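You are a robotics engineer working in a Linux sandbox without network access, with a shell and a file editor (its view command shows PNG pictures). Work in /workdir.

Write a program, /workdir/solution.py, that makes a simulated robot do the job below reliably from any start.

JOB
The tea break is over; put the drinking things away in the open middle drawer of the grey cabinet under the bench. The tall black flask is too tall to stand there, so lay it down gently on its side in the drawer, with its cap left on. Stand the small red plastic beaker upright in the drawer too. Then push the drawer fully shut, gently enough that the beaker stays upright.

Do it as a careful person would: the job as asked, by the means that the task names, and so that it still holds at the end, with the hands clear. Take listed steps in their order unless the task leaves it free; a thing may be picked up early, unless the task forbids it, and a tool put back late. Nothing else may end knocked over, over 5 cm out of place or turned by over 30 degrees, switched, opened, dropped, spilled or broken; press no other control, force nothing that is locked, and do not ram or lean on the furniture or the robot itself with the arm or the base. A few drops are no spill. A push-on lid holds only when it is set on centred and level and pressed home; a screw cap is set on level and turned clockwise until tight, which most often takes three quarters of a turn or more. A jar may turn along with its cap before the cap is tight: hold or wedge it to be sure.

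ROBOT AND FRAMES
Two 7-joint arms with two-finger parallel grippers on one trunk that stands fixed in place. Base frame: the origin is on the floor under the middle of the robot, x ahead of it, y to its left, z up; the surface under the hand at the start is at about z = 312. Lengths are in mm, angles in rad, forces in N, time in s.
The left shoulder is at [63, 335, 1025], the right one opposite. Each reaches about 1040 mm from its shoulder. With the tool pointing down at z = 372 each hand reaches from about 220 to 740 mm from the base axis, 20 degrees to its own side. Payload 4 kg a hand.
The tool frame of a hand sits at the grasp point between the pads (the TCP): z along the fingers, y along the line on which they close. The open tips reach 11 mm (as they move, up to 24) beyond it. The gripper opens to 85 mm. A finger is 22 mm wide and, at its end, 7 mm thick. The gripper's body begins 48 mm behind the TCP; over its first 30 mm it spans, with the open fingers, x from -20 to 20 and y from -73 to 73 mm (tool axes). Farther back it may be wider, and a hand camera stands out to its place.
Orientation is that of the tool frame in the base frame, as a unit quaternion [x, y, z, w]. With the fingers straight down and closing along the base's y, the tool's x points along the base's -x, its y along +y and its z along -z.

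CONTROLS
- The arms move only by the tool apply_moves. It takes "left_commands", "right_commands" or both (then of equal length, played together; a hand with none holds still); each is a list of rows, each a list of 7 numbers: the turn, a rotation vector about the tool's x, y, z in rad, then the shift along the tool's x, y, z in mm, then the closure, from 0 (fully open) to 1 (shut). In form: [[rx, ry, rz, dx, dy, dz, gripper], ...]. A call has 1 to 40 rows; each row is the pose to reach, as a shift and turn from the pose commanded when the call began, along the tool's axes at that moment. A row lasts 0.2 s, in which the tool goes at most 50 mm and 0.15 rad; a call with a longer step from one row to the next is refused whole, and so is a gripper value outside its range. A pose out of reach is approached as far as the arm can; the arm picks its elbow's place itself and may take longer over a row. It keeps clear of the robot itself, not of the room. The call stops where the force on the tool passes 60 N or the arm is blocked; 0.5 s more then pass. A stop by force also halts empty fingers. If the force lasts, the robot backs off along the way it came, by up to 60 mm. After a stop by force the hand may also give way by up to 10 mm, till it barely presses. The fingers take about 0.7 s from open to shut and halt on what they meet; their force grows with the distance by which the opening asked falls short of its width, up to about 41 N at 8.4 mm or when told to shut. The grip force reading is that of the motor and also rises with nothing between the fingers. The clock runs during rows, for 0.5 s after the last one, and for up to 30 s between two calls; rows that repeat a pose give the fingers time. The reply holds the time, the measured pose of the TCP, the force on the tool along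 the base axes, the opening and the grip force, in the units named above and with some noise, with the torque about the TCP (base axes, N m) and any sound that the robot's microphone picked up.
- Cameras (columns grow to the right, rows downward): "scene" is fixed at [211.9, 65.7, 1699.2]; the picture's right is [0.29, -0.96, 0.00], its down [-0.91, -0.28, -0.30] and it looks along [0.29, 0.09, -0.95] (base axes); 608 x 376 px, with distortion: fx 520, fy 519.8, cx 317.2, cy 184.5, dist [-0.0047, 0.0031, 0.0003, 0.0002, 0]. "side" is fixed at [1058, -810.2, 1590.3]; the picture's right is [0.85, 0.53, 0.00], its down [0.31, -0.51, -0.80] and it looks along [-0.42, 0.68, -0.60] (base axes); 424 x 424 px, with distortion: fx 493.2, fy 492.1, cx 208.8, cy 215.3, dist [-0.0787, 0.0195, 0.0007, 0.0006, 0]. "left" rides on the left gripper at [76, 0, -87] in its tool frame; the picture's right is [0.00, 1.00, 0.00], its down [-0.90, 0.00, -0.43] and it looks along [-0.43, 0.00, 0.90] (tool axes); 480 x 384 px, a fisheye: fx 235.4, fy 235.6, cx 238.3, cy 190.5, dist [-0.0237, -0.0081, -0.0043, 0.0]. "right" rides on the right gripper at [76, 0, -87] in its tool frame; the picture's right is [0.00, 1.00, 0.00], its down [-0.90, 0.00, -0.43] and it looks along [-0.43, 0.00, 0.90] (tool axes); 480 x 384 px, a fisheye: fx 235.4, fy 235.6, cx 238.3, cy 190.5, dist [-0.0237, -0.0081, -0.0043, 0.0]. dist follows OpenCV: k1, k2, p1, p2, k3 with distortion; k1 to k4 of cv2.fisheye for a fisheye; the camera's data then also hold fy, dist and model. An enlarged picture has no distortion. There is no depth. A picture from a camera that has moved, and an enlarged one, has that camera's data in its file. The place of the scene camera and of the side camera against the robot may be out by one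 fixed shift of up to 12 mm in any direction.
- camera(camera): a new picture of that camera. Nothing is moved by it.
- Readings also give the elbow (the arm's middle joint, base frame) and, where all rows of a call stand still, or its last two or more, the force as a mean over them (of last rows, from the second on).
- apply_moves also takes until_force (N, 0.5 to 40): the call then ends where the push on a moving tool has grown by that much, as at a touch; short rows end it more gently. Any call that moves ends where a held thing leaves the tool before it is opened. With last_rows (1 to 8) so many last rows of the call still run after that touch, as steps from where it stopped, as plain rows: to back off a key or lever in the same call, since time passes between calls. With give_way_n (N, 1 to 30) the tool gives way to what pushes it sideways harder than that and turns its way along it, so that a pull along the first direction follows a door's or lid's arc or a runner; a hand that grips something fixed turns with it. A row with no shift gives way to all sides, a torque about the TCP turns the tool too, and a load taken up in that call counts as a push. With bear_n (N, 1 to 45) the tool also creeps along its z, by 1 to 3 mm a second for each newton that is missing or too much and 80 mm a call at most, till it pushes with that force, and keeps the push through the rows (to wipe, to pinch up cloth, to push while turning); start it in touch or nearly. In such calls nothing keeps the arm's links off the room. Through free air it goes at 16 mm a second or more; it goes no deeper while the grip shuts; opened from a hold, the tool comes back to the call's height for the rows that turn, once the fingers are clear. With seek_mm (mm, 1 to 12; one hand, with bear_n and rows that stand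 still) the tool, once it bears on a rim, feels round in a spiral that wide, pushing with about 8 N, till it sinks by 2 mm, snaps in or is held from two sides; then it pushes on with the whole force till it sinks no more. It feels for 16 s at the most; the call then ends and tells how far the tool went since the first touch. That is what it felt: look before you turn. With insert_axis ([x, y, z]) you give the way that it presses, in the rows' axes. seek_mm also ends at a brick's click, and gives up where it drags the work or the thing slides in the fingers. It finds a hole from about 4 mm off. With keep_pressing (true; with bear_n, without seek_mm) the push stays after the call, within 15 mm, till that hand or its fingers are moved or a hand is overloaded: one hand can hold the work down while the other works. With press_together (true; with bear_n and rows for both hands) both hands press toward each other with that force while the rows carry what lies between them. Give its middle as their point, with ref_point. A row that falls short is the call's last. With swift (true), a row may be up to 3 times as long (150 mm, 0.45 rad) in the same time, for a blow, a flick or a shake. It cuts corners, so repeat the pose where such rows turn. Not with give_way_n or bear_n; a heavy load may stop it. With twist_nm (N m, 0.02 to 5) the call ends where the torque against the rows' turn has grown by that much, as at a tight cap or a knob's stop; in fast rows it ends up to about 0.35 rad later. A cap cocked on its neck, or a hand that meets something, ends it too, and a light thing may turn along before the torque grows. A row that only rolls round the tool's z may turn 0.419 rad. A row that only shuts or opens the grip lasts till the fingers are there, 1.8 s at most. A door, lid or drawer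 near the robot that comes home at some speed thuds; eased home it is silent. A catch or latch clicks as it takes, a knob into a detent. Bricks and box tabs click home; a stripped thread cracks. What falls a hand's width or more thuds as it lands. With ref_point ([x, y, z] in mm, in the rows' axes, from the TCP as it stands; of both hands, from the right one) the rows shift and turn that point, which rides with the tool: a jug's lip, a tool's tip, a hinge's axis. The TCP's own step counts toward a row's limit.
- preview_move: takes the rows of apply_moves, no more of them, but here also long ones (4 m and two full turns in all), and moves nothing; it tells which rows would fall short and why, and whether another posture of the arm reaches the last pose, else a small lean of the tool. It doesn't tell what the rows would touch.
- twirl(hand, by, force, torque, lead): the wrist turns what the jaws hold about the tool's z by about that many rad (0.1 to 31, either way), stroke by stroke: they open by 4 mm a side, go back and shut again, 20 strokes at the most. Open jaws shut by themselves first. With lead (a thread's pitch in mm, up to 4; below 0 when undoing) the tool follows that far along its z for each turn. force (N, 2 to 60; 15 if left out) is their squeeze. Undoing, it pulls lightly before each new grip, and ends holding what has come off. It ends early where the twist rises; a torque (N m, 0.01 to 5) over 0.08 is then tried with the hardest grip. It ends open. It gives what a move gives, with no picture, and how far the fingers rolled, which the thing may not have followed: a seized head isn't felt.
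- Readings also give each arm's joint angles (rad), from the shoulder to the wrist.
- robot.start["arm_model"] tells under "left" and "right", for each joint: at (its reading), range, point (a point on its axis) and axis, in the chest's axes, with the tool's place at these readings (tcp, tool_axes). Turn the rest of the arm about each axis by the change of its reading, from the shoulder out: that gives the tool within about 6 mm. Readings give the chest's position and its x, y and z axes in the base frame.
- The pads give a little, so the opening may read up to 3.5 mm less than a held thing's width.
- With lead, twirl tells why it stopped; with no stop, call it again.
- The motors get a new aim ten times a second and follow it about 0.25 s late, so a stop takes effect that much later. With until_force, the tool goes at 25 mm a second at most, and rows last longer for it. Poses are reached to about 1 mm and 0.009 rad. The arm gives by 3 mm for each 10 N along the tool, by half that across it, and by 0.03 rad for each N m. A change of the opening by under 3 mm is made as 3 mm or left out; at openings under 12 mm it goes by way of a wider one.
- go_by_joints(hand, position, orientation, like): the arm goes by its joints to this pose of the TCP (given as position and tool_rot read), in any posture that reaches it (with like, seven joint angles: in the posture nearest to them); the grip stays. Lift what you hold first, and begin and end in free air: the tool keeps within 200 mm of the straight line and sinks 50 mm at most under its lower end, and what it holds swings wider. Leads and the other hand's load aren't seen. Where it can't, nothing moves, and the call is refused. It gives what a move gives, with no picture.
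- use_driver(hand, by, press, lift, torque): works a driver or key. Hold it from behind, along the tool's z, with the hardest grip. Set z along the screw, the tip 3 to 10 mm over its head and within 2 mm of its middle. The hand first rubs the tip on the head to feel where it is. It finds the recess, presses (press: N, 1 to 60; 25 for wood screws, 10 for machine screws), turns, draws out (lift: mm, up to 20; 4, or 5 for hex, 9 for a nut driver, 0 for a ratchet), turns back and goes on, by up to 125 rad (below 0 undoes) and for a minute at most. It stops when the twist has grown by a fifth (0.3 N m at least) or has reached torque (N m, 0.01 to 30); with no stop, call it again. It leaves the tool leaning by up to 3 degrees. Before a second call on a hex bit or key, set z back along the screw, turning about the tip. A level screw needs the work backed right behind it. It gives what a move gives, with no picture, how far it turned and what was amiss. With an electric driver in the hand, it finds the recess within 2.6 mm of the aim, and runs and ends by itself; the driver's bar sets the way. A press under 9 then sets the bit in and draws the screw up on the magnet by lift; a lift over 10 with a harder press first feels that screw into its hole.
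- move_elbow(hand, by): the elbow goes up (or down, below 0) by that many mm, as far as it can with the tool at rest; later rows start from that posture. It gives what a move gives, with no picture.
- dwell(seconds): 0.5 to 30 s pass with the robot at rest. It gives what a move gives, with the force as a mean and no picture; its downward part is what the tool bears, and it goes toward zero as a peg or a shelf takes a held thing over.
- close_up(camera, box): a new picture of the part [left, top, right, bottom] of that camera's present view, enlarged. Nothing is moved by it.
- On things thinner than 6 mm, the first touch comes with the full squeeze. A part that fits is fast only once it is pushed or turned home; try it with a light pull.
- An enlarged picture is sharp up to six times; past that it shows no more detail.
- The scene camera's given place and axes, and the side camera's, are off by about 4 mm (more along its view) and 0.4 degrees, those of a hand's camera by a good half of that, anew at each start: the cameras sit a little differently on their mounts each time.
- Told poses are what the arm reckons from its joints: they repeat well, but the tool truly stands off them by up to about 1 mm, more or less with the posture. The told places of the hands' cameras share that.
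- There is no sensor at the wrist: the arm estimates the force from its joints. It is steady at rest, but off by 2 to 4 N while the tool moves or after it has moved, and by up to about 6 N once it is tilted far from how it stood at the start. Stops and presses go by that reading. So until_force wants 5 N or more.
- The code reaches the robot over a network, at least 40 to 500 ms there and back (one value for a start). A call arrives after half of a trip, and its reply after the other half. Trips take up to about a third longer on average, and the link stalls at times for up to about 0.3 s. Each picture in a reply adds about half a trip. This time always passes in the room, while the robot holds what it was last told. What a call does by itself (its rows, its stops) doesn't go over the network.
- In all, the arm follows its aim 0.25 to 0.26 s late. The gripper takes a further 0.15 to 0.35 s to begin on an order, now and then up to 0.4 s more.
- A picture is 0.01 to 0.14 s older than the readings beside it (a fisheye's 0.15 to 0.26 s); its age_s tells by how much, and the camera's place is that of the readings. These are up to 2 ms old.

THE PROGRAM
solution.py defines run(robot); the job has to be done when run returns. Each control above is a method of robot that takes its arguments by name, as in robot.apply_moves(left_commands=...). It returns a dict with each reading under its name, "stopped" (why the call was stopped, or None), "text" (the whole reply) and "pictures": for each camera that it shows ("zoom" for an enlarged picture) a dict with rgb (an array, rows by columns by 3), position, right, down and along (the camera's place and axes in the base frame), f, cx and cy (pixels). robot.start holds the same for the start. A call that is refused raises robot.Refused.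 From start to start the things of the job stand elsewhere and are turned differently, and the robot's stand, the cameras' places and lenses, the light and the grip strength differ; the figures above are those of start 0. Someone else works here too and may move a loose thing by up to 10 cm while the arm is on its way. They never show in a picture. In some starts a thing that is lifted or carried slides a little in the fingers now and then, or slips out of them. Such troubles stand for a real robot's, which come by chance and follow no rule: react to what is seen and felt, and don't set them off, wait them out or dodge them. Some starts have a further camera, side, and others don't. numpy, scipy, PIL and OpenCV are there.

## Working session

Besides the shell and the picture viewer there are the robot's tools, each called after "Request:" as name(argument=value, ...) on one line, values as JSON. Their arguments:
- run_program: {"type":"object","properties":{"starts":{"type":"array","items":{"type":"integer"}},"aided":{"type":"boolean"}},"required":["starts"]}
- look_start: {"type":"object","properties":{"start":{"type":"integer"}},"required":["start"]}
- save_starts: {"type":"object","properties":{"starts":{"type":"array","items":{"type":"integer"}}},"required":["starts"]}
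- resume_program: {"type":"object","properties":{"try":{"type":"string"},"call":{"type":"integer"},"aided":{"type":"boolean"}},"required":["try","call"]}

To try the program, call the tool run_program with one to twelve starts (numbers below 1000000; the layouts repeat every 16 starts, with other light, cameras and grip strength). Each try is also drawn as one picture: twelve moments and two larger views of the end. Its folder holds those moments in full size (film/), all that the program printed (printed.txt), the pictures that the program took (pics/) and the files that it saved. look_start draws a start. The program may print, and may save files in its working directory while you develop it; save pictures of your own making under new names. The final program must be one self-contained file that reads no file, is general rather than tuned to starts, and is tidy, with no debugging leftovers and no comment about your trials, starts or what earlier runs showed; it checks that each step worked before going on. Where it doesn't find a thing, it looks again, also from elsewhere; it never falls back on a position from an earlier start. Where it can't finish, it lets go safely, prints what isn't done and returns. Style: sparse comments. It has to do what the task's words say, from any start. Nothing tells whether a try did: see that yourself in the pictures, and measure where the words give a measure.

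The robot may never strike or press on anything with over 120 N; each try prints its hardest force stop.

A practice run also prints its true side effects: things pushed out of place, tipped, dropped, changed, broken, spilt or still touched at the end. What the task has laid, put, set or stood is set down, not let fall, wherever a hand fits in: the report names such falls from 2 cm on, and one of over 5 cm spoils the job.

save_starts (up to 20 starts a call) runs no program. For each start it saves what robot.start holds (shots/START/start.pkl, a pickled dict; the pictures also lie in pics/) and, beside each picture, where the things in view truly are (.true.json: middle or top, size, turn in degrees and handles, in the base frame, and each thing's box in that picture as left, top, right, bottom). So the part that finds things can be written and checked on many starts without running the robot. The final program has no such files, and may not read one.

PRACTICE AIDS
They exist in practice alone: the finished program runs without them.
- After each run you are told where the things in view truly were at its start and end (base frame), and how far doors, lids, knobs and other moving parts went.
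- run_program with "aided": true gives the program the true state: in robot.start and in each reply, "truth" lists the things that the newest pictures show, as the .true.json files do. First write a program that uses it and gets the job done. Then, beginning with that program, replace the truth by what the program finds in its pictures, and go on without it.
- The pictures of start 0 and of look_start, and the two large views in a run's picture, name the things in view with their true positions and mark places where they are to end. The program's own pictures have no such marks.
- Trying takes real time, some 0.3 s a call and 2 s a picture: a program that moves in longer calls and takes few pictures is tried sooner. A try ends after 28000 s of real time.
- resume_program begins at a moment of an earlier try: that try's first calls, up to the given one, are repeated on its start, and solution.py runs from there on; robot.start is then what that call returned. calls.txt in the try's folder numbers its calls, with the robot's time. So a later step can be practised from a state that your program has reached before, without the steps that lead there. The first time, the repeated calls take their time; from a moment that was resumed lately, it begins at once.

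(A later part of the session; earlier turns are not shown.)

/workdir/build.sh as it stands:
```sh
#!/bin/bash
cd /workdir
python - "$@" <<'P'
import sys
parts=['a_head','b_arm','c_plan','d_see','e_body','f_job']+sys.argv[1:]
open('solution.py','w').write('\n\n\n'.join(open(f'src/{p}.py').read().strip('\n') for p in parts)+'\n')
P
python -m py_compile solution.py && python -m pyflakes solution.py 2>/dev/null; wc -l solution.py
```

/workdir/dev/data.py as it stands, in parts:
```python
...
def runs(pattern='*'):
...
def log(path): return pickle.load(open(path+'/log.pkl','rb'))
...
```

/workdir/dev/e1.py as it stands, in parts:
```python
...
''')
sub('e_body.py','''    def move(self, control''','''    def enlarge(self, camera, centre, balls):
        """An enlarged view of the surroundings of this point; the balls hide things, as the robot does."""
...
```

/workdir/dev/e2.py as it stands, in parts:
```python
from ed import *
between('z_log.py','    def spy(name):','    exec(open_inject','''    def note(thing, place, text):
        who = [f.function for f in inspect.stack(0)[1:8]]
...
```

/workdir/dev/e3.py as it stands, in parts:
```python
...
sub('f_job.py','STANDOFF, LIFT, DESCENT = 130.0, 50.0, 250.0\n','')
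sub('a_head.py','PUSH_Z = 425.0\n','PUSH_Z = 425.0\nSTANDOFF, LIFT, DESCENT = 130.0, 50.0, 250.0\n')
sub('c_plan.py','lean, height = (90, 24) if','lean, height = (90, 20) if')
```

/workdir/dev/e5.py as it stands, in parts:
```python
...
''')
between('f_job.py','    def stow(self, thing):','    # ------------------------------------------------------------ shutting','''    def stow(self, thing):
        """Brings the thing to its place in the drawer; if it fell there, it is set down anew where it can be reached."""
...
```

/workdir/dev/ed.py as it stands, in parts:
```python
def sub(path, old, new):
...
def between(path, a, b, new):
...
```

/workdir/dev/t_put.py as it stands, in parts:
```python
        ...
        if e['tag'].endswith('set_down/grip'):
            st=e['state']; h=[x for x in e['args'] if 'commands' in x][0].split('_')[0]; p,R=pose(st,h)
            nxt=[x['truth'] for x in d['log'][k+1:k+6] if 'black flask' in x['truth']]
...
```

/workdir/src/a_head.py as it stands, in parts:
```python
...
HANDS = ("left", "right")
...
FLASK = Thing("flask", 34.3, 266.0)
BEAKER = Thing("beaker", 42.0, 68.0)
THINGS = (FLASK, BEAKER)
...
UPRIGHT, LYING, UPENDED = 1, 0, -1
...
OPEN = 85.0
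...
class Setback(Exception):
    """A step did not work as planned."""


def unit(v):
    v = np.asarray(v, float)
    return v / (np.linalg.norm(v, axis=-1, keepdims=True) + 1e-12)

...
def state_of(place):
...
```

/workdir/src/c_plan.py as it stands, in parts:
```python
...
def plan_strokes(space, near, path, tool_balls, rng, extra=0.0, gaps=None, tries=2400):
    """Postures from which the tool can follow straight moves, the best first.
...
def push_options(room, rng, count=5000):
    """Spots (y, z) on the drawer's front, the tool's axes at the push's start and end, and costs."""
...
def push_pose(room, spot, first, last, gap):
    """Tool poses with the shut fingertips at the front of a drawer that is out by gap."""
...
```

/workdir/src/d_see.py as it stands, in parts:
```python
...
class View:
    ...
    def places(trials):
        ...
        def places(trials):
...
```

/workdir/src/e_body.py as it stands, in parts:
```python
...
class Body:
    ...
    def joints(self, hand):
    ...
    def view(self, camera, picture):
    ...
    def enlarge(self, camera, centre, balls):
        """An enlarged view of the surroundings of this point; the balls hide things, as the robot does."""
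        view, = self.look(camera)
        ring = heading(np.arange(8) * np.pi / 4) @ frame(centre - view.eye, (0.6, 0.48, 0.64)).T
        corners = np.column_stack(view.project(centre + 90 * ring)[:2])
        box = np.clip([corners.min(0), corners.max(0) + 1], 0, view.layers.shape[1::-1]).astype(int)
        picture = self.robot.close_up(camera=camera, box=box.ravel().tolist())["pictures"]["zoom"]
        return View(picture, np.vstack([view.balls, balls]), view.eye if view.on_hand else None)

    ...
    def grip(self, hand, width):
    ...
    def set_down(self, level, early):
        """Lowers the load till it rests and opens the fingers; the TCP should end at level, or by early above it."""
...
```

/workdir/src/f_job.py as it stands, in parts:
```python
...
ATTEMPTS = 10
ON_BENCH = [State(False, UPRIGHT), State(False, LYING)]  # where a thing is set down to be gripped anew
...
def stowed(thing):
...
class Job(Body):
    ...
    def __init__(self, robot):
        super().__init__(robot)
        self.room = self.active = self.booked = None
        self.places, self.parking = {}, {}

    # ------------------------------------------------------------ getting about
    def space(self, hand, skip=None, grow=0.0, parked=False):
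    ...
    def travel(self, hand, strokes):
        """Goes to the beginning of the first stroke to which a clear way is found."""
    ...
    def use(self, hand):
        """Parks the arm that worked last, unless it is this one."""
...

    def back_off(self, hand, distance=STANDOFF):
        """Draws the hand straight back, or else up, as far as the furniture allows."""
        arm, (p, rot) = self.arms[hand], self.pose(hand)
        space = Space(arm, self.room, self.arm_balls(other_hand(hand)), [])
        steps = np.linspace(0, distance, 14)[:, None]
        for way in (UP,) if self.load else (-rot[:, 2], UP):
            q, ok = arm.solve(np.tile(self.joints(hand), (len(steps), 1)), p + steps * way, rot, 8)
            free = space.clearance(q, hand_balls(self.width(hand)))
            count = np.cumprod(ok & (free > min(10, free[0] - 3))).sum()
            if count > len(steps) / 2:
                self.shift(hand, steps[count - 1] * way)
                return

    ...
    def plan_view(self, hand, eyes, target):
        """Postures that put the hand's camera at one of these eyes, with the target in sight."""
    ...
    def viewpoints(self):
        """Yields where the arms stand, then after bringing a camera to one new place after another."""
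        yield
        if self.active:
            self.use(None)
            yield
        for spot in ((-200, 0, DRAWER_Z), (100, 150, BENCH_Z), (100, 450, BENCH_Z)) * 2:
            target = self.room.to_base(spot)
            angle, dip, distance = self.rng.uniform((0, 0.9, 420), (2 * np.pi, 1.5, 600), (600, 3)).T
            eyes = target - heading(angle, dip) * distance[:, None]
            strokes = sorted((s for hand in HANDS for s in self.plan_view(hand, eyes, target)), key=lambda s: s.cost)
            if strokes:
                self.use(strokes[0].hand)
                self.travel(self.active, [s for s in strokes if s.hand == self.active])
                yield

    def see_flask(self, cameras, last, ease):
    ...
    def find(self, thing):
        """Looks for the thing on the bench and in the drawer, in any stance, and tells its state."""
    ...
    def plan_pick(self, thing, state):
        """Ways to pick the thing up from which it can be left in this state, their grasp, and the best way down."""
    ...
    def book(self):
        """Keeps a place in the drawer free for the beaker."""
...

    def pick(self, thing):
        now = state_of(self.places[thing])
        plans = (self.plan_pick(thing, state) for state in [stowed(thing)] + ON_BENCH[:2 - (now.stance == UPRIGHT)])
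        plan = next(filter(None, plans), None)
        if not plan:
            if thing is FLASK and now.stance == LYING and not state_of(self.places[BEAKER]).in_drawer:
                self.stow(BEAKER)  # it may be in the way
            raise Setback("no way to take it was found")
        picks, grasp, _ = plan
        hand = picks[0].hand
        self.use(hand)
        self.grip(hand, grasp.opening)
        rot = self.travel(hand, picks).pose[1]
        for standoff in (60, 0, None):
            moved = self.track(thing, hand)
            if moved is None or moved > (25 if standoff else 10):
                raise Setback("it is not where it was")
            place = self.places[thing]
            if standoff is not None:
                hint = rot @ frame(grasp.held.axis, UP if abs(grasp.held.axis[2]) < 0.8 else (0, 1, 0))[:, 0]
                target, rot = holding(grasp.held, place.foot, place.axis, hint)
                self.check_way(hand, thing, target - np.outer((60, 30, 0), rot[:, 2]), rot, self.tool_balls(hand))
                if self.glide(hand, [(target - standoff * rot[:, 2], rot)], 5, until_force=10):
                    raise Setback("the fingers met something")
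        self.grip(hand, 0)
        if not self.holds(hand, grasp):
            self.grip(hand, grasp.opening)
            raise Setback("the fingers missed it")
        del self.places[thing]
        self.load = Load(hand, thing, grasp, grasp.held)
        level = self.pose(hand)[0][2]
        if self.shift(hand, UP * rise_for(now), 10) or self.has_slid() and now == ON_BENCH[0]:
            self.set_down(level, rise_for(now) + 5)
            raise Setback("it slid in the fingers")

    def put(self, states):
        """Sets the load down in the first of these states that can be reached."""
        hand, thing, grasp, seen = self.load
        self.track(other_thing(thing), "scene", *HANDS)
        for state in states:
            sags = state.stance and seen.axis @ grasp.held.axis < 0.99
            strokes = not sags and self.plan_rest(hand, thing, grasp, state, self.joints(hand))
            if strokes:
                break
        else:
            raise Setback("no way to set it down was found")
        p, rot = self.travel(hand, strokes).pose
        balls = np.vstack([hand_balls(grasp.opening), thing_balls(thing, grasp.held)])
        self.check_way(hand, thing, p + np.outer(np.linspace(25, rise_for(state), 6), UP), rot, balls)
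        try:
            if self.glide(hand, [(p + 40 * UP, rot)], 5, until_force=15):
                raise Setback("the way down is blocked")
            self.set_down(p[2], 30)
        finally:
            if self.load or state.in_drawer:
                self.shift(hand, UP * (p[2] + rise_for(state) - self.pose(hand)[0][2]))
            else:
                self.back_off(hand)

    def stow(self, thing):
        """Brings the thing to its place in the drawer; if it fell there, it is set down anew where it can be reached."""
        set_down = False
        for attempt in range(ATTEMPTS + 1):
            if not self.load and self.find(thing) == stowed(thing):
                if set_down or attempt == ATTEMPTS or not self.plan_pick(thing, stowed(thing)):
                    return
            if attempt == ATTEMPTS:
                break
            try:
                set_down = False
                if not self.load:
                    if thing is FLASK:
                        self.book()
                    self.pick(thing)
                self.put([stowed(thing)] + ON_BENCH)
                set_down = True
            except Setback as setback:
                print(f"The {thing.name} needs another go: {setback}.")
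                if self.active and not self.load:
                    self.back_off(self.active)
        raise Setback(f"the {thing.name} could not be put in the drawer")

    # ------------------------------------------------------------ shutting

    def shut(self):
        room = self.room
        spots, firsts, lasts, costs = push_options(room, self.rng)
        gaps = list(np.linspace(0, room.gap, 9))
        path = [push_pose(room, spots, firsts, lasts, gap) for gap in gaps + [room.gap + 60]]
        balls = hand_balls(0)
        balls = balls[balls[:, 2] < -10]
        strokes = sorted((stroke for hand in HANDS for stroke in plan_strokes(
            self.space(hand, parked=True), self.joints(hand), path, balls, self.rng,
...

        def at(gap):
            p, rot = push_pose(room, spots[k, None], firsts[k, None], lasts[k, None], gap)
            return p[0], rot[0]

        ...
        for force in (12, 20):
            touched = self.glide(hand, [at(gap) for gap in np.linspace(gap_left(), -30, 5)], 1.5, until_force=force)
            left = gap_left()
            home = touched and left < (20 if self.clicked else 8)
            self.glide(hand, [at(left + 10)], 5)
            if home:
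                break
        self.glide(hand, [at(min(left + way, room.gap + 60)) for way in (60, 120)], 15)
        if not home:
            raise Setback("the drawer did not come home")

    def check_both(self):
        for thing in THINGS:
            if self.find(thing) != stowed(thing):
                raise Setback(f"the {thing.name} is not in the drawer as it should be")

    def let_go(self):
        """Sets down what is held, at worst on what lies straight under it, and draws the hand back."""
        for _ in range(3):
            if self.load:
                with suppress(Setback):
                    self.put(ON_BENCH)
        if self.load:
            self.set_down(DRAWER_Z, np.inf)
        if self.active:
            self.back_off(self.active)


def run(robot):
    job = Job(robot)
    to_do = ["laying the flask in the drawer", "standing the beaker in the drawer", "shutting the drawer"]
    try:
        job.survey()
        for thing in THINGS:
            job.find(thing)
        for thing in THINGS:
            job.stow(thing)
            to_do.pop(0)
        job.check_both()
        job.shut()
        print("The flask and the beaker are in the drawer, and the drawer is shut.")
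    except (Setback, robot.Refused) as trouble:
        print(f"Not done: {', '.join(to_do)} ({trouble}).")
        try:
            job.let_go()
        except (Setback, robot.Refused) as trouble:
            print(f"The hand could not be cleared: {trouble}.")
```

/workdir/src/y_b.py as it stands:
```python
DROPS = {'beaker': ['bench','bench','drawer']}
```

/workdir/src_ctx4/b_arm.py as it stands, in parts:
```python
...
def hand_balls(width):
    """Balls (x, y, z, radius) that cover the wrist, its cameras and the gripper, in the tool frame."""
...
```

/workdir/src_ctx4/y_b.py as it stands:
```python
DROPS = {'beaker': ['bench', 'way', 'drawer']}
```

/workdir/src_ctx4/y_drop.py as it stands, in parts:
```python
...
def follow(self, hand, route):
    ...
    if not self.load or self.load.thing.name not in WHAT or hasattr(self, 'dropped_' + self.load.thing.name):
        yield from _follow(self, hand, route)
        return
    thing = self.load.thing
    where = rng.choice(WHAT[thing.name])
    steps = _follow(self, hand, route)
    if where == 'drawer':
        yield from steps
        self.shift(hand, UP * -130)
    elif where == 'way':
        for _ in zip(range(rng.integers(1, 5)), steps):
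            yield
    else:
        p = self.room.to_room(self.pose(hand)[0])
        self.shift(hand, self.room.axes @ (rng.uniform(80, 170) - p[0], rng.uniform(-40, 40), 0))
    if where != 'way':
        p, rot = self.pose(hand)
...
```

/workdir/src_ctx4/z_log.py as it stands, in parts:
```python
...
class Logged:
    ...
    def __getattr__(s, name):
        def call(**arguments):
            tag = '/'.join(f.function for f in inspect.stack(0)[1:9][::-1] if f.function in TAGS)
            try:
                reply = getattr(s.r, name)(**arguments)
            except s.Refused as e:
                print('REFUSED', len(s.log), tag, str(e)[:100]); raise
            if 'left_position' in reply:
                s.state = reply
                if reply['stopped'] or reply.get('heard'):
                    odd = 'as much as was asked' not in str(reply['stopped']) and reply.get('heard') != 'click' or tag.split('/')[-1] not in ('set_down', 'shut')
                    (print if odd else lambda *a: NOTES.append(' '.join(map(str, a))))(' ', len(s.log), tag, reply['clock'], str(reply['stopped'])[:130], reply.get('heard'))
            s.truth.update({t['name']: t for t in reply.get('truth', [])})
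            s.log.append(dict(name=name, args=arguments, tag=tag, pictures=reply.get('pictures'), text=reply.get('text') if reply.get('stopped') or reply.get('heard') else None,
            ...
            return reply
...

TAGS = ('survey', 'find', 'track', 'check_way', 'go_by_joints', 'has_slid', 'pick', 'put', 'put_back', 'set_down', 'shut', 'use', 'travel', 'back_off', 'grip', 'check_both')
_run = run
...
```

Request:
run_program(starts=[107,111,110], aided=true)

```text
start 107: the program ran to its end; ended at 707 s after 369 calls; force stops 0; side effects: none; picture: runs/026_start107/film.png
truly, at the start (base frame, mm): black flask middle [897.0, 1.0, 911.0], turned -29.0 degrees; middle grey cabinet drawer inside top [504.0, -179.0, 312.0], turned -135.0 degrees; red beaker middle [817.0, -154.0, 814.0], turned -83.0 degrees; middle grey cabinet drawer middle [459.0, -133.0, 348.0], slid to 400.0 (shut 0.0, open 455.0); ribbed case lid middle [593.0, -545.0, 831.0], turned -43.0 degrees; card case middle [593.0, -545.0, 828.0], turned -43.0 degrees; finished case crate middle [474.0, -587.0, 865.0], turned -135.0 degrees; ribbed case lid middle [594.0, -544.0, 806.0], turned -45.0 degrees; card case middle [594.0, -544.0, 803.0], turned -45.0 degrees; ribbed case lid middle [528.0, -611.0, 806.0], turned -42.0 degrees; card case middle [528.0, -611.0, 803.0], turned -42.0 degrees
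truly, at the end (base frame, mm): black flask middle [687.0, -464.0, 346.0], turned -135.0 degrees; red beaker middle [776.0, -339.0, 346.0], turned 10.0 degrees; middle grey cabinet drawer middle [742.0, -416.0, 348.0], slid to -0.0 (shut 0.0, open 455.0); top grey cabinet drawer middle [744.0, -419.0, 503.0], slid to 0.0 (shut 0.0, open 455.0); finished case crate middle [474.0, -587.0, 865.0], turned -135.0 degrees; ribbed case lid middle [528.0, -611.0, 806.0], turned -42.0 degrees; card case middle [528.0, -611.0, 803.0], turned -42.0 degrees; ribbed case lid middle [593.0, -545.0, 831.0], turned -43.0 degrees; card case middle [593.0, -545.0, 828.0], turned -43.0 degrees
truly, parts that move: middle grey cabinet drawer slides from 0 (shut) to 455 (open) mm: 400 at the start, 0 to 400 on the way, -0 at the end; top grey cabinet drawer slides from 0 (shut) to 455 (open) mm: 0 at the start, 0 to 0 on the way, 0 at the end; bottom grey cabinet drawer slides from 0 (shut) to 455 (open) mm: 0 at the start, 0 to 0 on the way, 0 at the end
HELD [ 0.7  0.  -0.7] width 9.1 PUT [122. 152. 822.] tilt 88
HELD [-1.  0. -0.] width 82.7 PUT [120.  27. 822.] tilt 88
HELD [0.7 0.  0.7] width 81.6 PUT [ 71. 341. 814.] tilt 180
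HELD [-0.8  0.   0.6] width 81.9 PUT [116.  18. 822.] tilt 88
HELD [-1.  0. -0.] width 83.2 PUT [120.  22. 821.] tilt 88
HELD [-0.3  0.  -1. ] width 5.7 PUT [-233.   79.  346.] tilt 0
The flask and the beaker are in the drawer, and the drawer is shut.

start 111: the program ran to its end; ended at 656 s after 325 calls; force stops 0; side effects: none; picture: runs/026_start111/film.png
truly, at the start (base frame, mm): black flask middle [268.0, 587.0, 911.0], turned 83.0 degrees; middle grey cabinet drawer inside top [520.0, 433.0, 312.0], turned 0.0 degrees; red beaker middle [492.0, 671.0, 814.0], turned -47.0 degrees; middle grey cabinet drawer middle [520.0, 369.0, 348.0], slid to 400.0 (shut 0.0, open 455.0); flask cap middle [268.0, 587.0, 1035.0], turned 83.0 degrees
truly, at the end (base frame, mm): black flask middle [447.0, 764.0, 346.0], turned 1.0 degrees; red beaker middle [595.0, 855.0, 346.0], turned -81.0 degrees; middle grey cabinet drawer middle [520.0, 769.0, 348.0], slid to -0.0 (shut 0.0, open 455.0); top grey cabinet drawer middle [520.0, 773.0, 503.0], slid to 0.0 (shut 0.0, open 455.0)
truly, parts that move: middle grey cabinet drawer slides from 0 (shut) to 455 (open) mm: 400 at the start, 0 to 400 on the way, -0 at the end; top grey cabinet drawer slides from 0 (shut) to 455 (open) mm: 0 at the start, 0 to 0 on the way, 0 at the end; bottom grey cabinet drawer slides from 0 (shut) to 455 (open) mm: 0 at the start, 0 to 0 on the way, 0 at the end
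HELD [ 0.7  0.  -0.7] width 8.8 PUT [114. 146. 822.] tilt 88
HELD [-1.  0. -0.] width 83.2 PUT [119.  85. 821.] tilt 88
HELD [0.7 0.  0.7] width 81.6 PUT [ 70.  83. 814.] tilt 180
HELD [-0.8  0.   0.6] width 83.7 PUT [119. 340. 821.] tilt 88
HELD [-0.3  0.  -1. ] width 6.0 PUT [-120.  -80.  346.] tilt 0
The flask and the beaker are in the drawer, and the drawer is shut.

start 110: the program ran to its end; ended at 317 s after 178 calls; force stops 0; side effects: red beaker tipped; picture: runs/026_start110/film.png
truly, at the start (base frame, mm): black flask middle [377.0, 367.0, 911.0], turned 148.0 degrees; middle grey cabinet drawer inside top [568.0, -26.0, 312.0], turned -45.0 degrees; red beaker middle [717.0, 293.0, 814.0], turned 62.0 degrees; middle grey cabinet drawer middle [522.0, -72.0, 348.0], slid to 400.0 (shut 0.0, open 455.0); flask cap middle [377.0, 367.0, 1035.0], turned 148.0 degrees
truly, at the end (base frame, mm): black flask middle [559.0, -117.0, 346.0], turned 135.0 degrees; middle grey cabinet drawer inside top [568.0, -26.0, 312.0], turned -45.0 degrees; red beaker middle [736.0, 170.0, 822.0], turned -106.0 degrees; middle grey cabinet drawer middle [522.0, -72.0, 348.0], slid to 400.0 (shut 0.0, open 455.0)
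truly, parts that move: middle grey cabinet drawer slides from 0 (shut) to 455 (open) mm: 400 at the start, 400 to 400 on the way, 400 at the end; top grey cabinet drawer slides from 0 (shut) to 455 (open) mm: 0 at the start, 0 to 0 on the way, 0 at the end
HELD [ 0.7  0.  -0.7] width 10.2 PUT [121.  20. 822.] tilt 88
The beaker needs another go: no way to take it was found.
The beaker needs another go: no way to take it was found.
The beaker needs another go: no way to take it was found.
The beaker needs another go: no way to take it was found.
The beaker needs another go: no way to take it was found.
The beaker needs another go: no way to take it was found.
The beaker needs another go: no way to take it was found.
The beaker needs another go: no way to take it was found.
The beaker needs another go: no way to take it was found.
Not done: standing the beaker in the drawer, shutting the drawer (the beaker could not be put in the drawer).
```

```bash
cd /workdir; echo "DROPS = {'beaker': ['drawer']}" > src/y_b.py; sed -i 's/self.shift(hand, UP \* -130)/self.shift(hand, UP * -rng.uniform(20, 130))/' src/y_drop.py; ./build.sh z_log y_b y_drop
```

```text
1522 solution.py
```

Request:
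run_program(starts=[81,85,104,105,106,107], aided=true)

```text
start 81: the program ran to its end; ended at 433 s after 192 calls; force stops 0; side effects: red beaker tipped; red beaker was dropped, not set down; picture: runs/027_start81/film.png
truly, at the start (base frame, mm): black flask middle [605.0, 165.0, 911.0], turned 78.0 degrees; middle grey cabinet drawer inside top [568.0, -26.0, 312.0], turned -45.0 degrees; red beaker middle [726.0, 313.0, 814.0], turned -155.0 degrees; middle grey cabinet drawer middle [522.0, -72.0, 348.0], slid to 400.0 (shut 0.0, open 455.0); flask cap middle [605.0, 165.0, 1035.0], turned 78.0 degrees; ribbed case lid middle [796.0, 436.0, 806.0], turned 54.0 degrees; ribbed case lid middle [710.0, 539.0, 791.0], turned -48.0 degrees
truly, at the end (base frame, mm): black flask middle [578.0, -142.0, 346.0], turned 135.0 degrees; middle grey cabinet drawer inside top [568.0, -26.0, 312.0], turned -45.0 degrees; red beaker middle [612.0, 200.0, 353.0], turned 51.0 degrees; middle grey cabinet drawer middle [522.0, -72.0, 348.0], slid to 400.0 (shut 0.0, open 455.0); ribbed case lid middle [484.0, 723.0, 869.0], turned 45.0 degrees; card case middle [484.0, 723.0, 866.0], turned 45.0 degrees; ribbed case lid middle [483.0, 725.0, 844.0], turned 49.0 degrees; card case middle [483.0, 725.0, 841.0], turned 49.0 degrees; ribbed case lid middle [486.0, 726.0, 819.0], turned 45.0 degrees; ribbed case lid middle [435.0, 814.0, 844.0], turned 37.0 degrees
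truly, parts that move: middle grey cabinet drawer slides from 0 (shut) to 455 (open) mm: 400 at the start, 400 to 400 on the way, 400 at the end; top grey cabinet drawer slides from 0 (shut) to 455 (open) mm: 0 at the start, 0 to 0 on the way, 0 at the end
The flask needs another go: it slid in the fingers.
DROP beaker drawer [-207.   82.  501.] tilt 55 yaw 72.0
The beaker needs another go: rig drop.
  163 find/use/travel/go_by_joints 286.8 None thud
The beaker needs another go: no way to take it was found.
The beaker needs another go: no way to take it was found.
The beaker needs another go: no way to take it was found.
The beaker needs another go: no way to take it was found.
The beaker needs another go: no way to take it was found.
The beaker needs another go: no way to take it was found.
The beaker needs another go: no way to take it was found.
The beaker needs another go: no way to take it was found.
The beaker needs another go: no way to take it was found.
Not done: standing the beaker in the drawer, shutting the drawer (the beaker could not be put in the drawer).

start 85: the program ran to its end; ended at 348 s after 185 calls; force stops 0; side effects: none; picture: runs/027_start85/film.png
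truly, at the start (base frame, mm): black flask middle [633.0, 324.0, 911.0], turned 157.0 degrees; middle grey cabinet drawer inside top [674.0, -61.0, 312.0], turned -45.0 degrees; red beaker middle [682.0, 141.0, 814.0], turned 135.0 degrees; middle grey cabinet drawer middle [628.0, -107.0, 348.0], slid to 400.0 (shut 0.0, open 455.0); ribbed case lid middle [404.0, 806.0, 791.0], turned -39.0 degrees; ribbed case lid middle [590.0, 688.0, 869.0], turned 45.0 degrees; card case middle [590.0, 688.0, 866.0], turned 45.0 degrees; ribbed case lid middle [541.0, 778.0, 844.0], turned 37.0 degrees; ribbed case lid middle [588.0, 690.0, 844.0], turned 49.0 degrees; card case middle [541.0, 778.0, 841.0], turned 37.0 degrees; card case middle [588.0, 690.0, 841.0], turned 49.0 degrees; ribbed case lid middle [544.0, 778.0, 819.0], turned 39.0 degrees; ribbed case lid middle [592.0, 691.0, 819.0], turned 45.0 degrees; card case middle [544.0, 778.0, 816.0], turned 39.0 degrees; card case middle [592.0, 691.0, 816.0], turned 45.0 degrees; ribbed case lid middle [545.0, 780.0, 794.0], turned 38.0 degrees
truly, at the end (base frame, mm): black flask middle [954.0, 117.0, 346.0], turned 135.0 degrees; red beaker middle [774.0, 181.0, 346.0], turned 120.0 degrees; middle grey cabinet drawer middle [911.0, 176.0, 348.0], slid to -0.0 (shut 0.0, open 455.0); top grey cabinet drawer middle [914.0, 179.0, 503.0], slid to 0.0 (shut 0.0, open 455.0); ribbed case lid middle [590.0, 688.0, 869.0], turned 45.0 degrees
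truly, parts that move: middle grey cabinet drawer slides from 0 (shut) to 455 (open) mm: 400 at the start, 0 to 400 on the way, -0 at the end; top grey cabinet drawer slides from 0 (shut) to 455 (open) mm: 0 at the start, 0 to 0 on the way, 0 at the end; bottom grey cabinet drawer slides from 0 (shut) to 455 (open) mm: 0 at the start, 0 to 0 on the way, 0 at the end
  117 put/travel/grip 207.3 None thud
DROP beaker drawer [-275.   99.  346.] tilt 0 yaw 69.0
The beaker needs another go: rig drop.
The flask and the beaker are in the drawer, and the drawer is shut.

start 104: the program ran to its end; ended at 398 s after 204 calls; force stops 0; side effects: none; picture: runs/027_start104/film.png
truly, at the start (base frame, mm): black flask middle [499.0, 270.0, 911.0], turned 30.0 degrees; middle grey cabinet drawer inside top [674.0, -132.0, 312.0], turned -45.0 degrees; red beaker middle [735.0, 106.0, 814.0], turned -15.0 degrees; middle grey cabinet drawer middle [628.0, -178.0, 348.0], slid to 400.0 (shut 0.0, open 455.0); flask cap middle [499.0, 270.0, 1035.0], turned 30.0 degrees; ribbed case lid middle [590.0, 617.0, 869.0], turned 45.0 degrees; ribbed case lid middle [691.0, 565.0, 844.0], turned 63.0 degrees; card case middle [590.0, 617.0, 866.0], turned 45.0 degrees; card case middle [691.0, 565.0, 841.0], turned 63.0 degrees; ribbed case lid middle [589.0, 619.0, 844.0], turned 49.0 degrees
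truly, at the end (base frame, mm): black flask middle [955.0, 54.0, 346.0], turned -45.0 degrees; red beaker middle [787.0, 100.0, 346.0], turned -87.0 degrees; middle grey cabinet drawer middle [911.0, 105.0, 348.0], slid to -0.0 (shut 0.0, open 455.0); top grey cabinet drawer middle [914.0, 108.0, 503.0], slid to 0.0 (shut 0.0, open 455.0); ribbed case lid middle [590.0, 617.0, 869.0], turned 45.0 degrees; card case middle [590.0, 617.0, 866.0], turned 45.0 degrees
truly, parts that move: middle grey cabinet drawer slides from 0 (shut) to 455 (open) mm: 400 at the start, 0 to 400 on the way, -0 at the end; top grey cabinet drawer slides from 0 (shut) to 455 (open) mm: 0 at the start, 0 to 0 on the way, 0 at the end; bottom grey cabinet drawer slides from 0 (shut) to 455 (open) mm: 0 at the start, 0 to 0 on the way, 0 at the end
The beaker needs another go: it is not where it was.
  132 put/travel 240.8 None thud
DROP beaker drawer [-297.   17.  346.] tilt 0 yaw -149.0
The beaker needs another go: rig drop.
The flask and the beaker are in the drawer, and the drawer is shut.

start 105: the program ran to its end; ended at 396 s after 185 calls; force stops 0; side effects: none; picture: runs/027_start105/film.png
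truly, at the start (base frame, mm): black flask middle [441.0, 393.0, 911.0], turned -118.0 degrees; middle grey cabinet drawer inside top [603.0, -61.0, 312.0], turned -45.0 degrees; red beaker middle [695.0, 224.0, 814.0], turned -78.0 degrees; middle grey cabinet drawer middle [558.0, -107.0, 348.0], slid to 400.0 (shut 0.0, open 455.0); flask cap middle [441.0, 393.0, 1035.0], turned -118.0 degrees
truly, at the end (base frame, mm): black flask middle [885.0, 124.0, 346.0], turned 136.0 degrees; red beaker middle [758.0, 206.0, 346.0], turned 18.0 degrees; middle grey cabinet drawer middle [840.0, 176.0, 348.0], slid to -0.0 (shut 0.0, open 455.0); top grey cabinet drawer middle [843.0, 179.0, 503.0], slid to 0.0 (shut 0.0, open 455.0); ribbed case lid middle [519.0, 688.0, 869.0], turned 45.0 degrees; card case middle [519.0, 688.0, 866.0], turned 45.0 degrees; ribbed case lid middle [518.0, 690.0, 844.0], turned 49.0 degrees; card case middle [518.0, 690.0, 841.0], turned 49.0 degrees; ribbed case lid middle [470.0, 778.0, 844.0], turned 37.0 degrees
truly, parts that move: middle grey cabinet drawer slides from 0 (shut) to 455 (open) mm: 400 at the start, 0 to 400 on the way, -0 at the end; top grey cabinet drawer slides from 0 (shut) to 455 (open) mm: 0 at the start, 0 to 0 on the way, 0 at the end; bottom grey cabinet drawer slides from 0 (shut) to 455 (open) mm: 0 at the start, 0 to 0 on the way, 0 at the end
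  114 put/travel/grip 225.3 None thud
DROP beaker drawer [-149.   88.  346.] tilt 0 yaw -183.0
The beaker needs another go: rig drop.
The flask and the beaker are in the drawer, and the drawer is shut.

start 106: the program ran to its end; ended at 361 s after 185 calls; force stops 0; side effects: none; picture: runs/027_start106/film.png
truly, at the start (base frame, mm): black flask middle [499.0, 252.0, 911.0], turned -12.0 degrees; middle grey cabinet drawer inside top [639.0, -97.0, 312.0], turned -45.0 degrees; red beaker middle [664.0, 379.0, 814.0], turned 92.0 degrees; middle grey cabinet drawer middle [593.0, -142.0, 348.0], slid to 400.0 (shut 0.0, open 455.0); flask cap middle [499.0, 252.0, 1035.0], turned -12.0 degrees
truly, at the end (base frame, mm): black flask middle [924.0, 87.0, 346.0], turned -45.0 degrees; red beaker middle [782.0, 184.0, 346.0], turned 73.0 degrees; middle grey cabinet drawer middle [876.0, 141.0, 348.0], slid to -0.0 (shut 0.0, open 455.0); top grey cabinet drawer middle [879.0, 144.0, 503.0], slid to 0.0 (shut 0.0, open 455.0); ribbed case lid middle [555.0, 652.0, 869.0], turned 45.0 degrees; card case middle [555.0, 652.0, 866.0], turned 45.0 degrees; ribbed case lid middle [553.0, 654.0, 844.0], turned 49.0 degrees; ribbed case lid middle [506.0, 743.0, 844.0], turned 37.0 degrees
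truly, parts that move: middle grey cabinet drawer slides from 0 (shut) to 455 (open) mm: 400 at the start, 0 to 400 on the way, -0 at the end; top grey cabinet drawer slides from 0 (shut) to 455 (open) mm: 0 at the start, 0 to 0 on the way, 0 at the end; bottom grey cabinet drawer slides from 0 (shut) to 455 (open) mm: 0 at the start, 0 to 0 on the way, 0 at the end
  114 put/travel/grip 210.4 None thud
DROP beaker drawer [-189.  112.  346.] tilt 0 yaw 49.0
The beaker needs another go: rig drop.
The flask and the beaker are in the drawer, and the drawer is shut.

start 107: the program ran to its end; ended at 377 s after 186 calls; force stops 0; side effects: none; picture: runs/027_start107/film.png
truly, at the start (base frame, mm): black flask middle [897.0, 1.0, 911.0], turned -29.0 degrees; middle grey cabinet drawer inside top [504.0, -179.0, 312.0], turned -135.0 degrees; red beaker middle [817.0, -154.0, 814.0], turned -83.0 degrees; middle grey cabinet drawer middle [459.0, -133.0, 348.0], slid to 400.0 (shut 0.0, open 455.0); ribbed case lid middle [593.0, -545.0, 831.0], turned -43.0 degrees; card case middle [593.0, -545.0, 828.0], turned -43.0 degrees; finished case crate middle [474.0, -587.0, 865.0], turned -135.0 degrees; ribbed case lid middle [594.0, -544.0, 806.0], turned -45.0 degrees; card case middle [594.0, -544.0, 803.0], turned -45.0 degrees; ribbed case lid middle [528.0, -611.0, 806.0], turned -42.0 degrees; card case middle [528.0, -611.0, 803.0], turned -42.0 degrees
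truly, at the end (base frame, mm): black flask middle [702.0, -449.0, 346.0], turned -135.0 degrees; red beaker middle [828.0, -365.0, 346.0], turned -102.0 degrees; middle grey cabinet drawer middle [742.0, -416.0, 348.0], slid to -0.0 (shut 0.0, open 455.0); top grey cabinet drawer middle [744.0, -419.0, 503.0], slid to 0.0 (shut 0.0, open 455.0)
truly, parts that move: middle grey cabinet drawer slides from 0 (shut) to 455 (open) mm: 400 at the start, 0 to 400 on the way, -0 at the end; top grey cabinet drawer slides from 0 (shut) to 455 (open) mm: 0 at the start, 0 to 0 on the way, 0 at the end; bottom grey cabinet drawer slides from 0 (shut) to 455 (open) mm: 0 at the start, 0 to 0 on the way, 0 at the end
  120 put/travel/grip 232.1 None thud
DROP beaker drawer [-146.   96.  346.] tilt 0 yaw -165.0
The beaker needs another go: rig drop.
The flask and the beaker are in the drawer, and the drawer is shut.
```

```bash
cd /workdir/dev; cat > t_moved.py <<'P'
from per import *
import collections
C=collections.Counter(); boxes=[]
for r in runs('01[6-9]*')+runs('02*'):
    d=log(r); T={t['name']:np.array(t['centre']) for t in d['start']['truth'] if t['name'] in('black flask','red beaker')}
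    gripped=set(); last=''
    for k,e in enumerate(d['log']):
        if e['name']=='close_up': b=e['args']['box']; boxes.append(min(b[2]-b[0],b[3]-b[1]))
        if e['name'] not in('camera','close_up'): last=e['tag']
        if e['tag'].endswith('pick/grip'):
            h=[x for x in e['args'] if 'commands' in x][0]
            if e['args'][h][0][6]==1: gripped.add('black flask' if e['state'][h.split('_')[0]+'_width']>30 else 'red beaker')
        for n,t in e['truth'].items():
            if n in('black flask','red beaker') and n not in gripped:
                c=np.array(t['centre'])
                if n in T and np.linalg.norm(c-T[n])>8: C[n,last.replace('pick/pick','pick'),'flask taken' if 'black flask' in gripped else 'flask not taken']+=1
                T[n]=c
for k,v in C.items(): print(k,v)
print('smallest box',min(boxes))
P
python t_moved.py
```

```text
('red beaker', 'pick', 'flask not taken') 1
('red beaker', 'pick', 'flask taken') 21
('red beaker', 'back_off', 'flask taken') 7
('red beaker', 'put/travel/grip', 'flask taken') 1
('red beaker', 'put/travel', 'flask taken') 3
smallest box 29
```

```bash
cd /workdir/dev; sed -i "s/if n in T and np.linalg.norm(c-T\[n\])>8: C/if n in T and np.linalg.norm(c-T[n])>8 and (last.endswith('pick') and 'black flask' not in gripped or 'put' in last): print(r[-12:],k,n,last,T[n],c)\n                if n in T and np.linalg.norm(c-T[n])>8: C/" t_moved.py; python t_moved.py | head -6
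```

```text
/016_start55 20 red beaker pick [725. 210. 814.] [673. 158. 814.]
/022_start72 42 red beaker put/travel/grip [735. 106. 814.] [611.  82. 814.]
/022_start72 43 red beaker put/travel [611.  82. 814.] [613. -37.  42.]
/022_start72 44 red beaker put/travel [613. -37.  42.] [629. -56.  42.]
/022_start72 45 red beaker put/travel [629. -56.  42.] [654. -84.  42.]
('red beaker', 'pick', 'flask not taken') 1
```

```bash
cd /workdir/dev; python - <<'P'
from ed import *
sub('a_head.py','''    """A step did not work as planned."""
''','''    """A step did not work as planned."""


class OutOfReach(Setback):
    """No way to take a thing was found."""
''')
sub('f_job.py','''        self.places, self.parking = {}, {}
''','''        self.places, self.parking, self.settled = {}, {}, set()
''')
sub('f_job.py','''        if self.active:
            self.use(None)
            yield
''','''        if self.active:
            with suppress(Setback):
                self.use(None)
            yield
''')
sub('f_job.py','''                self.use(strokes[0].hand)
                self.travel(self.active, [s for s in strokes if s.hand == self.active])
                yield
''','''                with suppress(Setback):
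                    self.travel_by_best_hand(strokes)
                yield
''')
sub('f_job.py','''            strokes = sorted((s for hand in HANDS for s in self.plan_view(hand, eyes, target)), key=lambda s: s.cost)
''','''            strokes = [stroke for hand in HANDS for stroke in self.plan_view(hand, eyes, target)]
''')
sub('f_job.py','''    def back_off(self''','''    def go_to_best(self, strokes, opening):
        """Takes the hand that has the cheapest stroke to the beginning of one of its strokes."""
        strokes = sorted(strokes, key=lambda stroke: stroke.cost)
        hand = strokes[0].hand
        self.use(hand)
        self.grip(hand, opening)
        return self.travel(hand, [stroke for stroke in strokes if stroke.hand == hand])

    def back_off(self''')
sub('f_job.py',"self.travel_by_best_hand(strokes)","self.go_to_best(strokes, OPEN)")
between('f_job.py',"    def pick(self, thing):","        for standoff in",'''    def pick(self, thing):
        """Takes the thing so that it can go to the drawer, or else to a place on the bench where it is gripped anew."""
        now = state_of(self.places[thing])
        if thing is FLASK:
            self.book()
        detours = [] if now == stowed(thing) else ON_BENCH[:2 - (now.stance == UPRIGHT)]
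        plan = next(filter(None, (self.plan_pick(thing, state) for state in [stowed(thing)] + detours)), None)
        if not plan:
            raise OutOfReach()
        picks, grasp, _ = plan
        _, hand, _, (_, rot), _ = self.go_to_best(picks, grasp.opening)
''')
sub('f_job.py','''        del self.places[thing]
''','''        del self.places[thing]
        self.settled.discard(thing)
''')
sub('f_job.py','''            self.set_down(p[2], 30)
''','''            self.set_down(p[2], 30)
            if state.in_drawer:
                self.settled.add(thing)
''')
between('f_job.py',"    def stow(self","    # ------------------------------------------------------------ shutting",'''    def stow(self, thing):
        """Brings the thing to its place in the drawer; if it fell there, it is set down anew where it can be reached."""
        for _ in range(ATTEMPTS):
            if not self.load and self.find(thing) == stowed(thing) and thing in self.settled:
                return
            try:
                if not self.load:
                    self.pick(thing)
                self.put([stowed(thing)] + ON_BENCH)
            except OutOfReach:
                now = state_of(self.places[thing])
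                if now == stowed(thing):
                    return
                print(f"The {thing.name} cannot be reached where it is.")
                if thing is FLASK and now.stance == LYING:
                    self.stow(BEAKER)  # it may be in the way
            except Setback as setback:
                print(f"The {thing.name} needs another go: {setback}.")
                if self.active and not self.load:
                    self.back_off(self.active)
        self.check(thing)

    def check(self, thing):
        if self.load or self.find(thing) != stowed(thing):
            raise Setback(f"the {thing.name} is not in the drawer as it should be")

''')
between('f_job.py',"    def shut(self):","        def at(gap):",'''    def push(self):
        """Eases the drawer home with the shut fingertips, till the cabinet is felt to stop it."""
        room = self.room
        spots, firsts, lasts, costs = push_options(room, self.rng)
        gaps = list(np.linspace(0, room.gap, 9))
        path = [push_pose(room, spots, firsts, lasts, gap) for gap in gaps + [room.gap + 60]]
        balls = hand_balls(0)
        balls = balls[balls[:, 2] < -10]
        strokes = []
        for hand in HANDS:
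            strokes += plan_strokes(self.space(hand, parked=True), self.joints(hand), path, balls, self.rng,
                                    costs + 0.7 * (hand != self.active), gaps + [room.gap], 4000)
        if not strokes:
            raise Setback("no way to push it was found")
        _, hand, k, _, _ = self.go_to_best(strokes, 0)

''')
between('f_job.py',"        if not home:","    def let_go(",'''        if not home:
            room.gap = max(left, 50)
            raise Setback("it did not come home")

    def shut(self):
        for _ in range(3):
            try:
                return self.push()
            except Setback as setback:
                print(f"The drawer needs another go: {setback}.")
        raise Setback("the drawer could not be shut")

''')
sub('f_job.py',"        job.check_both()\n","        for thing in THINGS:\n            job.check(thing)\n")
sub('e_body.py','''        picture = self.robot.close_up(camera=camera, box=box.ravel().tolist())["pictures"]["zoom"]
''','''        picture = view.picture
        with suppress(self.robot.Refused):
            picture = self.robot.close_up(camera=camera, box=box.ravel().tolist())["pictures"]["zoom"]
''')
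sub('z_log.py',"'check_both')","'check', 'push')")
sub('z_log.py',"('set_down', 'shut')","('set_down', 'push')")
P
cd ..; sed -n '/def go_to_best/,/def back_off/p;/def viewpoints/,/def see_flask/p;/def book/,$p' src/f_job.py
```

```text
    def go_to_best(self, strokes, opening):
        """Takes the hand that has the cheapest stroke to the beginning of one of its strokes."""
        strokes = sorted(strokes, key=lambda stroke: stroke.cost)
        hand = strokes[0].hand
        self.use(hand)
        self.grip(hand, opening)
        return self.travel(hand, [stroke for stroke in strokes if stroke.hand == hand])

    def back_off(self, hand, distance=STANDOFF):
    def viewpoints(self):
        """Yields where the arms stand, then after bringing a camera to one new place after another."""
        yield
        if self.active:
            with suppress(Setback):
                self.use(None)
            yield
        for spot in ((-200, 0, DRAWER_Z), (100, 150, BENCH_Z), (100, 450, BENCH_Z)) * 2:
            target = self.room.to_base(spot)
            angle, dip, distance = self.rng.uniform((0, 0.9, 420), (2 * np.pi, 1.5, 600), (600, 3)).T
            eyes = target - heading(angle, dip) * distance[:, None]
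            strokes = [stroke for hand in HANDS for stroke in self.plan_view(hand, eyes, target)]
            if strokes:
                with suppress(Setback):
                    self.go_to_best(strokes, OPEN)
                yield

    def see_flask(self, cameras, last, ease):
    def book(self):
        """Keeps a place in the drawer free for the beaker."""
        self.booked = None
        plan = not state_of(self.places[BEAKER]).in_drawer and self.plan_pick(BEAKER, stowed(BEAKER))
        if plan:
            _, grasp, rest = plan
            self.booked = placed(grasp.held, *rest.pose)

    def pick(self, thing):
        """Takes the thing so that it can go to the drawer, or else to a place on the bench where it is gripped anew."""
        now = state_of(self.places[thing])
        if thing is FLASK:
            self.book()
        detours = [] if now == stowed(thing) else ON_BENCH[:2 - (now.stance == UPRIGHT)]
        plan = next(filter(None, (self.plan_pick(thing, state) for state in [stowed(thing)] + detours)), None)
        if not plan:
            raise OutOfReach()
        picks, grasp, _ = plan
        _, hand, _, (_, rot), _ = self.go_to_best(picks, grasp.opening)
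        for standoff in (60, 0, None):
            moved = self.track(thing, hand)
            if moved is None or moved > (25 if standoff else 10):
                raise Setback("it is not where it was")
            place = self.places[thing]
            if standoff is not None:
                hint = rot @ frame(grasp.held.axis, UP if abs(grasp.held.axis[2]) < 0.8 else (0, 1, 0))[:, 0]
                target, rot = holding(grasp.held, place.foot, place.axis, hint)
                self.check_way(hand, thing, target - np.outer((60, 30, 0), rot[:, 2]), rot, self.tool_balls(hand))
                if self.glide(hand, [(target - standoff * rot[:, 2], rot)], 5, until_force=10):
                    raise Setback("the fingers met something")
        self.grip(hand, 0)
        if not self.holds(hand, grasp):
            self.grip(hand, grasp.opening)
            raise Setback("the fingers missed it")
        del self.places[thing]
        self.settled.discard(thing)
        self.load = Load(hand, thing, grasp, grasp.held)
        level = self.pose(hand)[0][2]
        if self.shift(hand, UP * rise_for(now), 10) or self.has_slid() and now == ON_BENCH[0]:
            self.set_down(level, rise_for(now) + 5)
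            raise Setback("it slid in the fingers")

    def put(self, states):
        """Sets the load down in the first of these states that can be reached."""
        hand, thing, grasp, seen = self.load
        self.track(other_thing(thing), "scene", *HANDS)
        for state in states:
            sags = state.stance and seen.axis @ grasp.held.axis < 0.99
            strokes = not sags and self.plan_rest(hand, thing, grasp, state, self.joints(hand))
            if strokes:
                break
        else:
            raise Setback("no way to set it down was found")
        p, rot = self.travel(hand, strokes).pose
        balls = np.vstack([hand_balls(grasp.opening), thing_balls(thing, grasp.held)])
        self.check_way(hand, thing, p + np.outer(np.linspace(25, rise_for(state), 6), UP), rot, balls)
        try:
            if self.glide(hand, [(p + 40 * UP, rot)], 5, until_force=15):
                raise Setback("the way down is blocked")
            self.set_down(p[2], 30)
            if state.in_drawer:
                self.settled.add(thing)
        finally:
            if self.load or state.in_drawer:
                self.shift(hand, UP * (p[2] + rise_for(state) - self.pose(hand)[0][2]))
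            else:
                self.back_off(hand)

    def stow(self, thing):
        """Brings the thing to its place in the drawer; if it fell there, it is set down anew where it can be reached."""
        for _ in range(ATTEMPTS):
            if not self.load and self.find(thing) == stowed(thing) and thing in self.settled:
                return
            try:
                if not self.load:
                    self.pick(thing)
                self.put([stowed(thing)] + ON_BENCH)
            except OutOfReach:
                now = state_of(self.places[thing])
                if now == stowed(thing):
                    return
                print(f"The {thing.name} cannot be reached where it is.")
                if thing is FLASK and now.stance == LYING:
                    self.stow(BEAKER)  # it may be in the way
            except Setback as setback:
                print(f"The {thing.name} needs another go: {setback}.")
                if self.active and not self.load:
                    self.back_off(self.active)
        self.check(thing)

    def check(self, thing):
        if self.load or self.find(thing) != stowed(thing):
            raise Setback(f"the {thing.name} is not in the drawer as it should be")

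    # ------------------------------------------------------------ shutting

    def push(self):
        """Eases the drawer home with the shut fingertips, till the cabinet is felt to stop it."""
        room = self.room
        spots, firsts, lasts, costs = push_options(room, self.rng)
        gaps = list(np.linspace(0, room.gap, 9))
        path = [push_pose(room, spots, firsts, lasts, gap) for gap in gaps + [room.gap + 60]]
        balls = hand_balls(0)
        balls = balls[balls[:, 2] < -10]
        strokes = []
        for hand in HANDS:
            strokes += plan_strokes(self.space(hand, parked=True), self.joints(hand), path, balls, self.rng,
                                    costs + 0.7 * (hand != self.active), gaps + [room.gap], 4000)
        if not strokes:
            raise Setback("no way to push it was found")
        _, hand, k, _, _ = self.go_to_best(strokes, 0)

        def at(gap):
            p, rot = push_pose(room, spots[k, None], firsts[k, None], lasts[k, None], gap)
            return p[0], rot[0]

        def gap_left():
            gaps = np.arange(-40, room.gap + 60)
            return gaps[np.argmin([np.linalg.norm(at(gap)[0] - self.pose(hand)[0]) for gap in gaps])]

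        self.clicked = False
        self.glide(hand, [at(room.gap - 20)], 3, until_force=20)
        self.glide(hand, [at(gap) for gap in np.linspace(gap_left(), 40, 9)], 5, until_force=20)
        for force in (12, 20):
            touched = self.glide(hand, [at(gap) for gap in np.linspace(gap_left(), -30, 5)], 1.5, until_force=force)
            left = gap_left()
            home = touched and left < (20 if self.clicked else 8)
            self.glide(hand, [at(left + 10)], 5)
            if home:
                break
        self.glide(hand, [at(min(left + way, room.gap + 60)) for way in (60, 120)], 15)
        if not home:
            room.gap = max(left, 50)
            raise Setback("it did not come home")

    def shut(self):
        for _ in range(3):
            try:
                return self.push()
            except Setback as setback:
                print(f"The drawer needs another go: {setback}.")
        raise Setback("the drawer could not be shut")

    def let_go(self):
        """Sets down what is held, at worst on what lies straight under it, and draws the hand back."""
        for _ in range(3):
            if self.load:
                with suppress(Setback):
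                    self.put(ON_BENCH)
        if self.load:
            self.set_down(DRAWER_Z, np.inf)
        if self.active:
            self.back_off(self.active)


def run(robot):
    job = Job(robot)
    to_do = ["laying the flask in the drawer", "standing the beaker in the drawer", "shutting the drawer"]
    try:
        job.survey()
        for thing in THINGS:
            job.find(thing)
        for thing in THINGS:
            job.stow(thing)
            to_do.pop(0)
        for thing in THINGS:
            job.check(thing)
        job.shut()
        print("The flask and the beaker are in the drawer, and the drawer is shut.")
    except (Setback, robot.Refused) as trouble:
        print(f"Not done: {', '.join(to_do)} ({trouble}).")
        try:
            job.let_go()
        except (Setback, robot.Refused) as trouble:
            print(f"The hand could not be cleared: {trouble}.")
```

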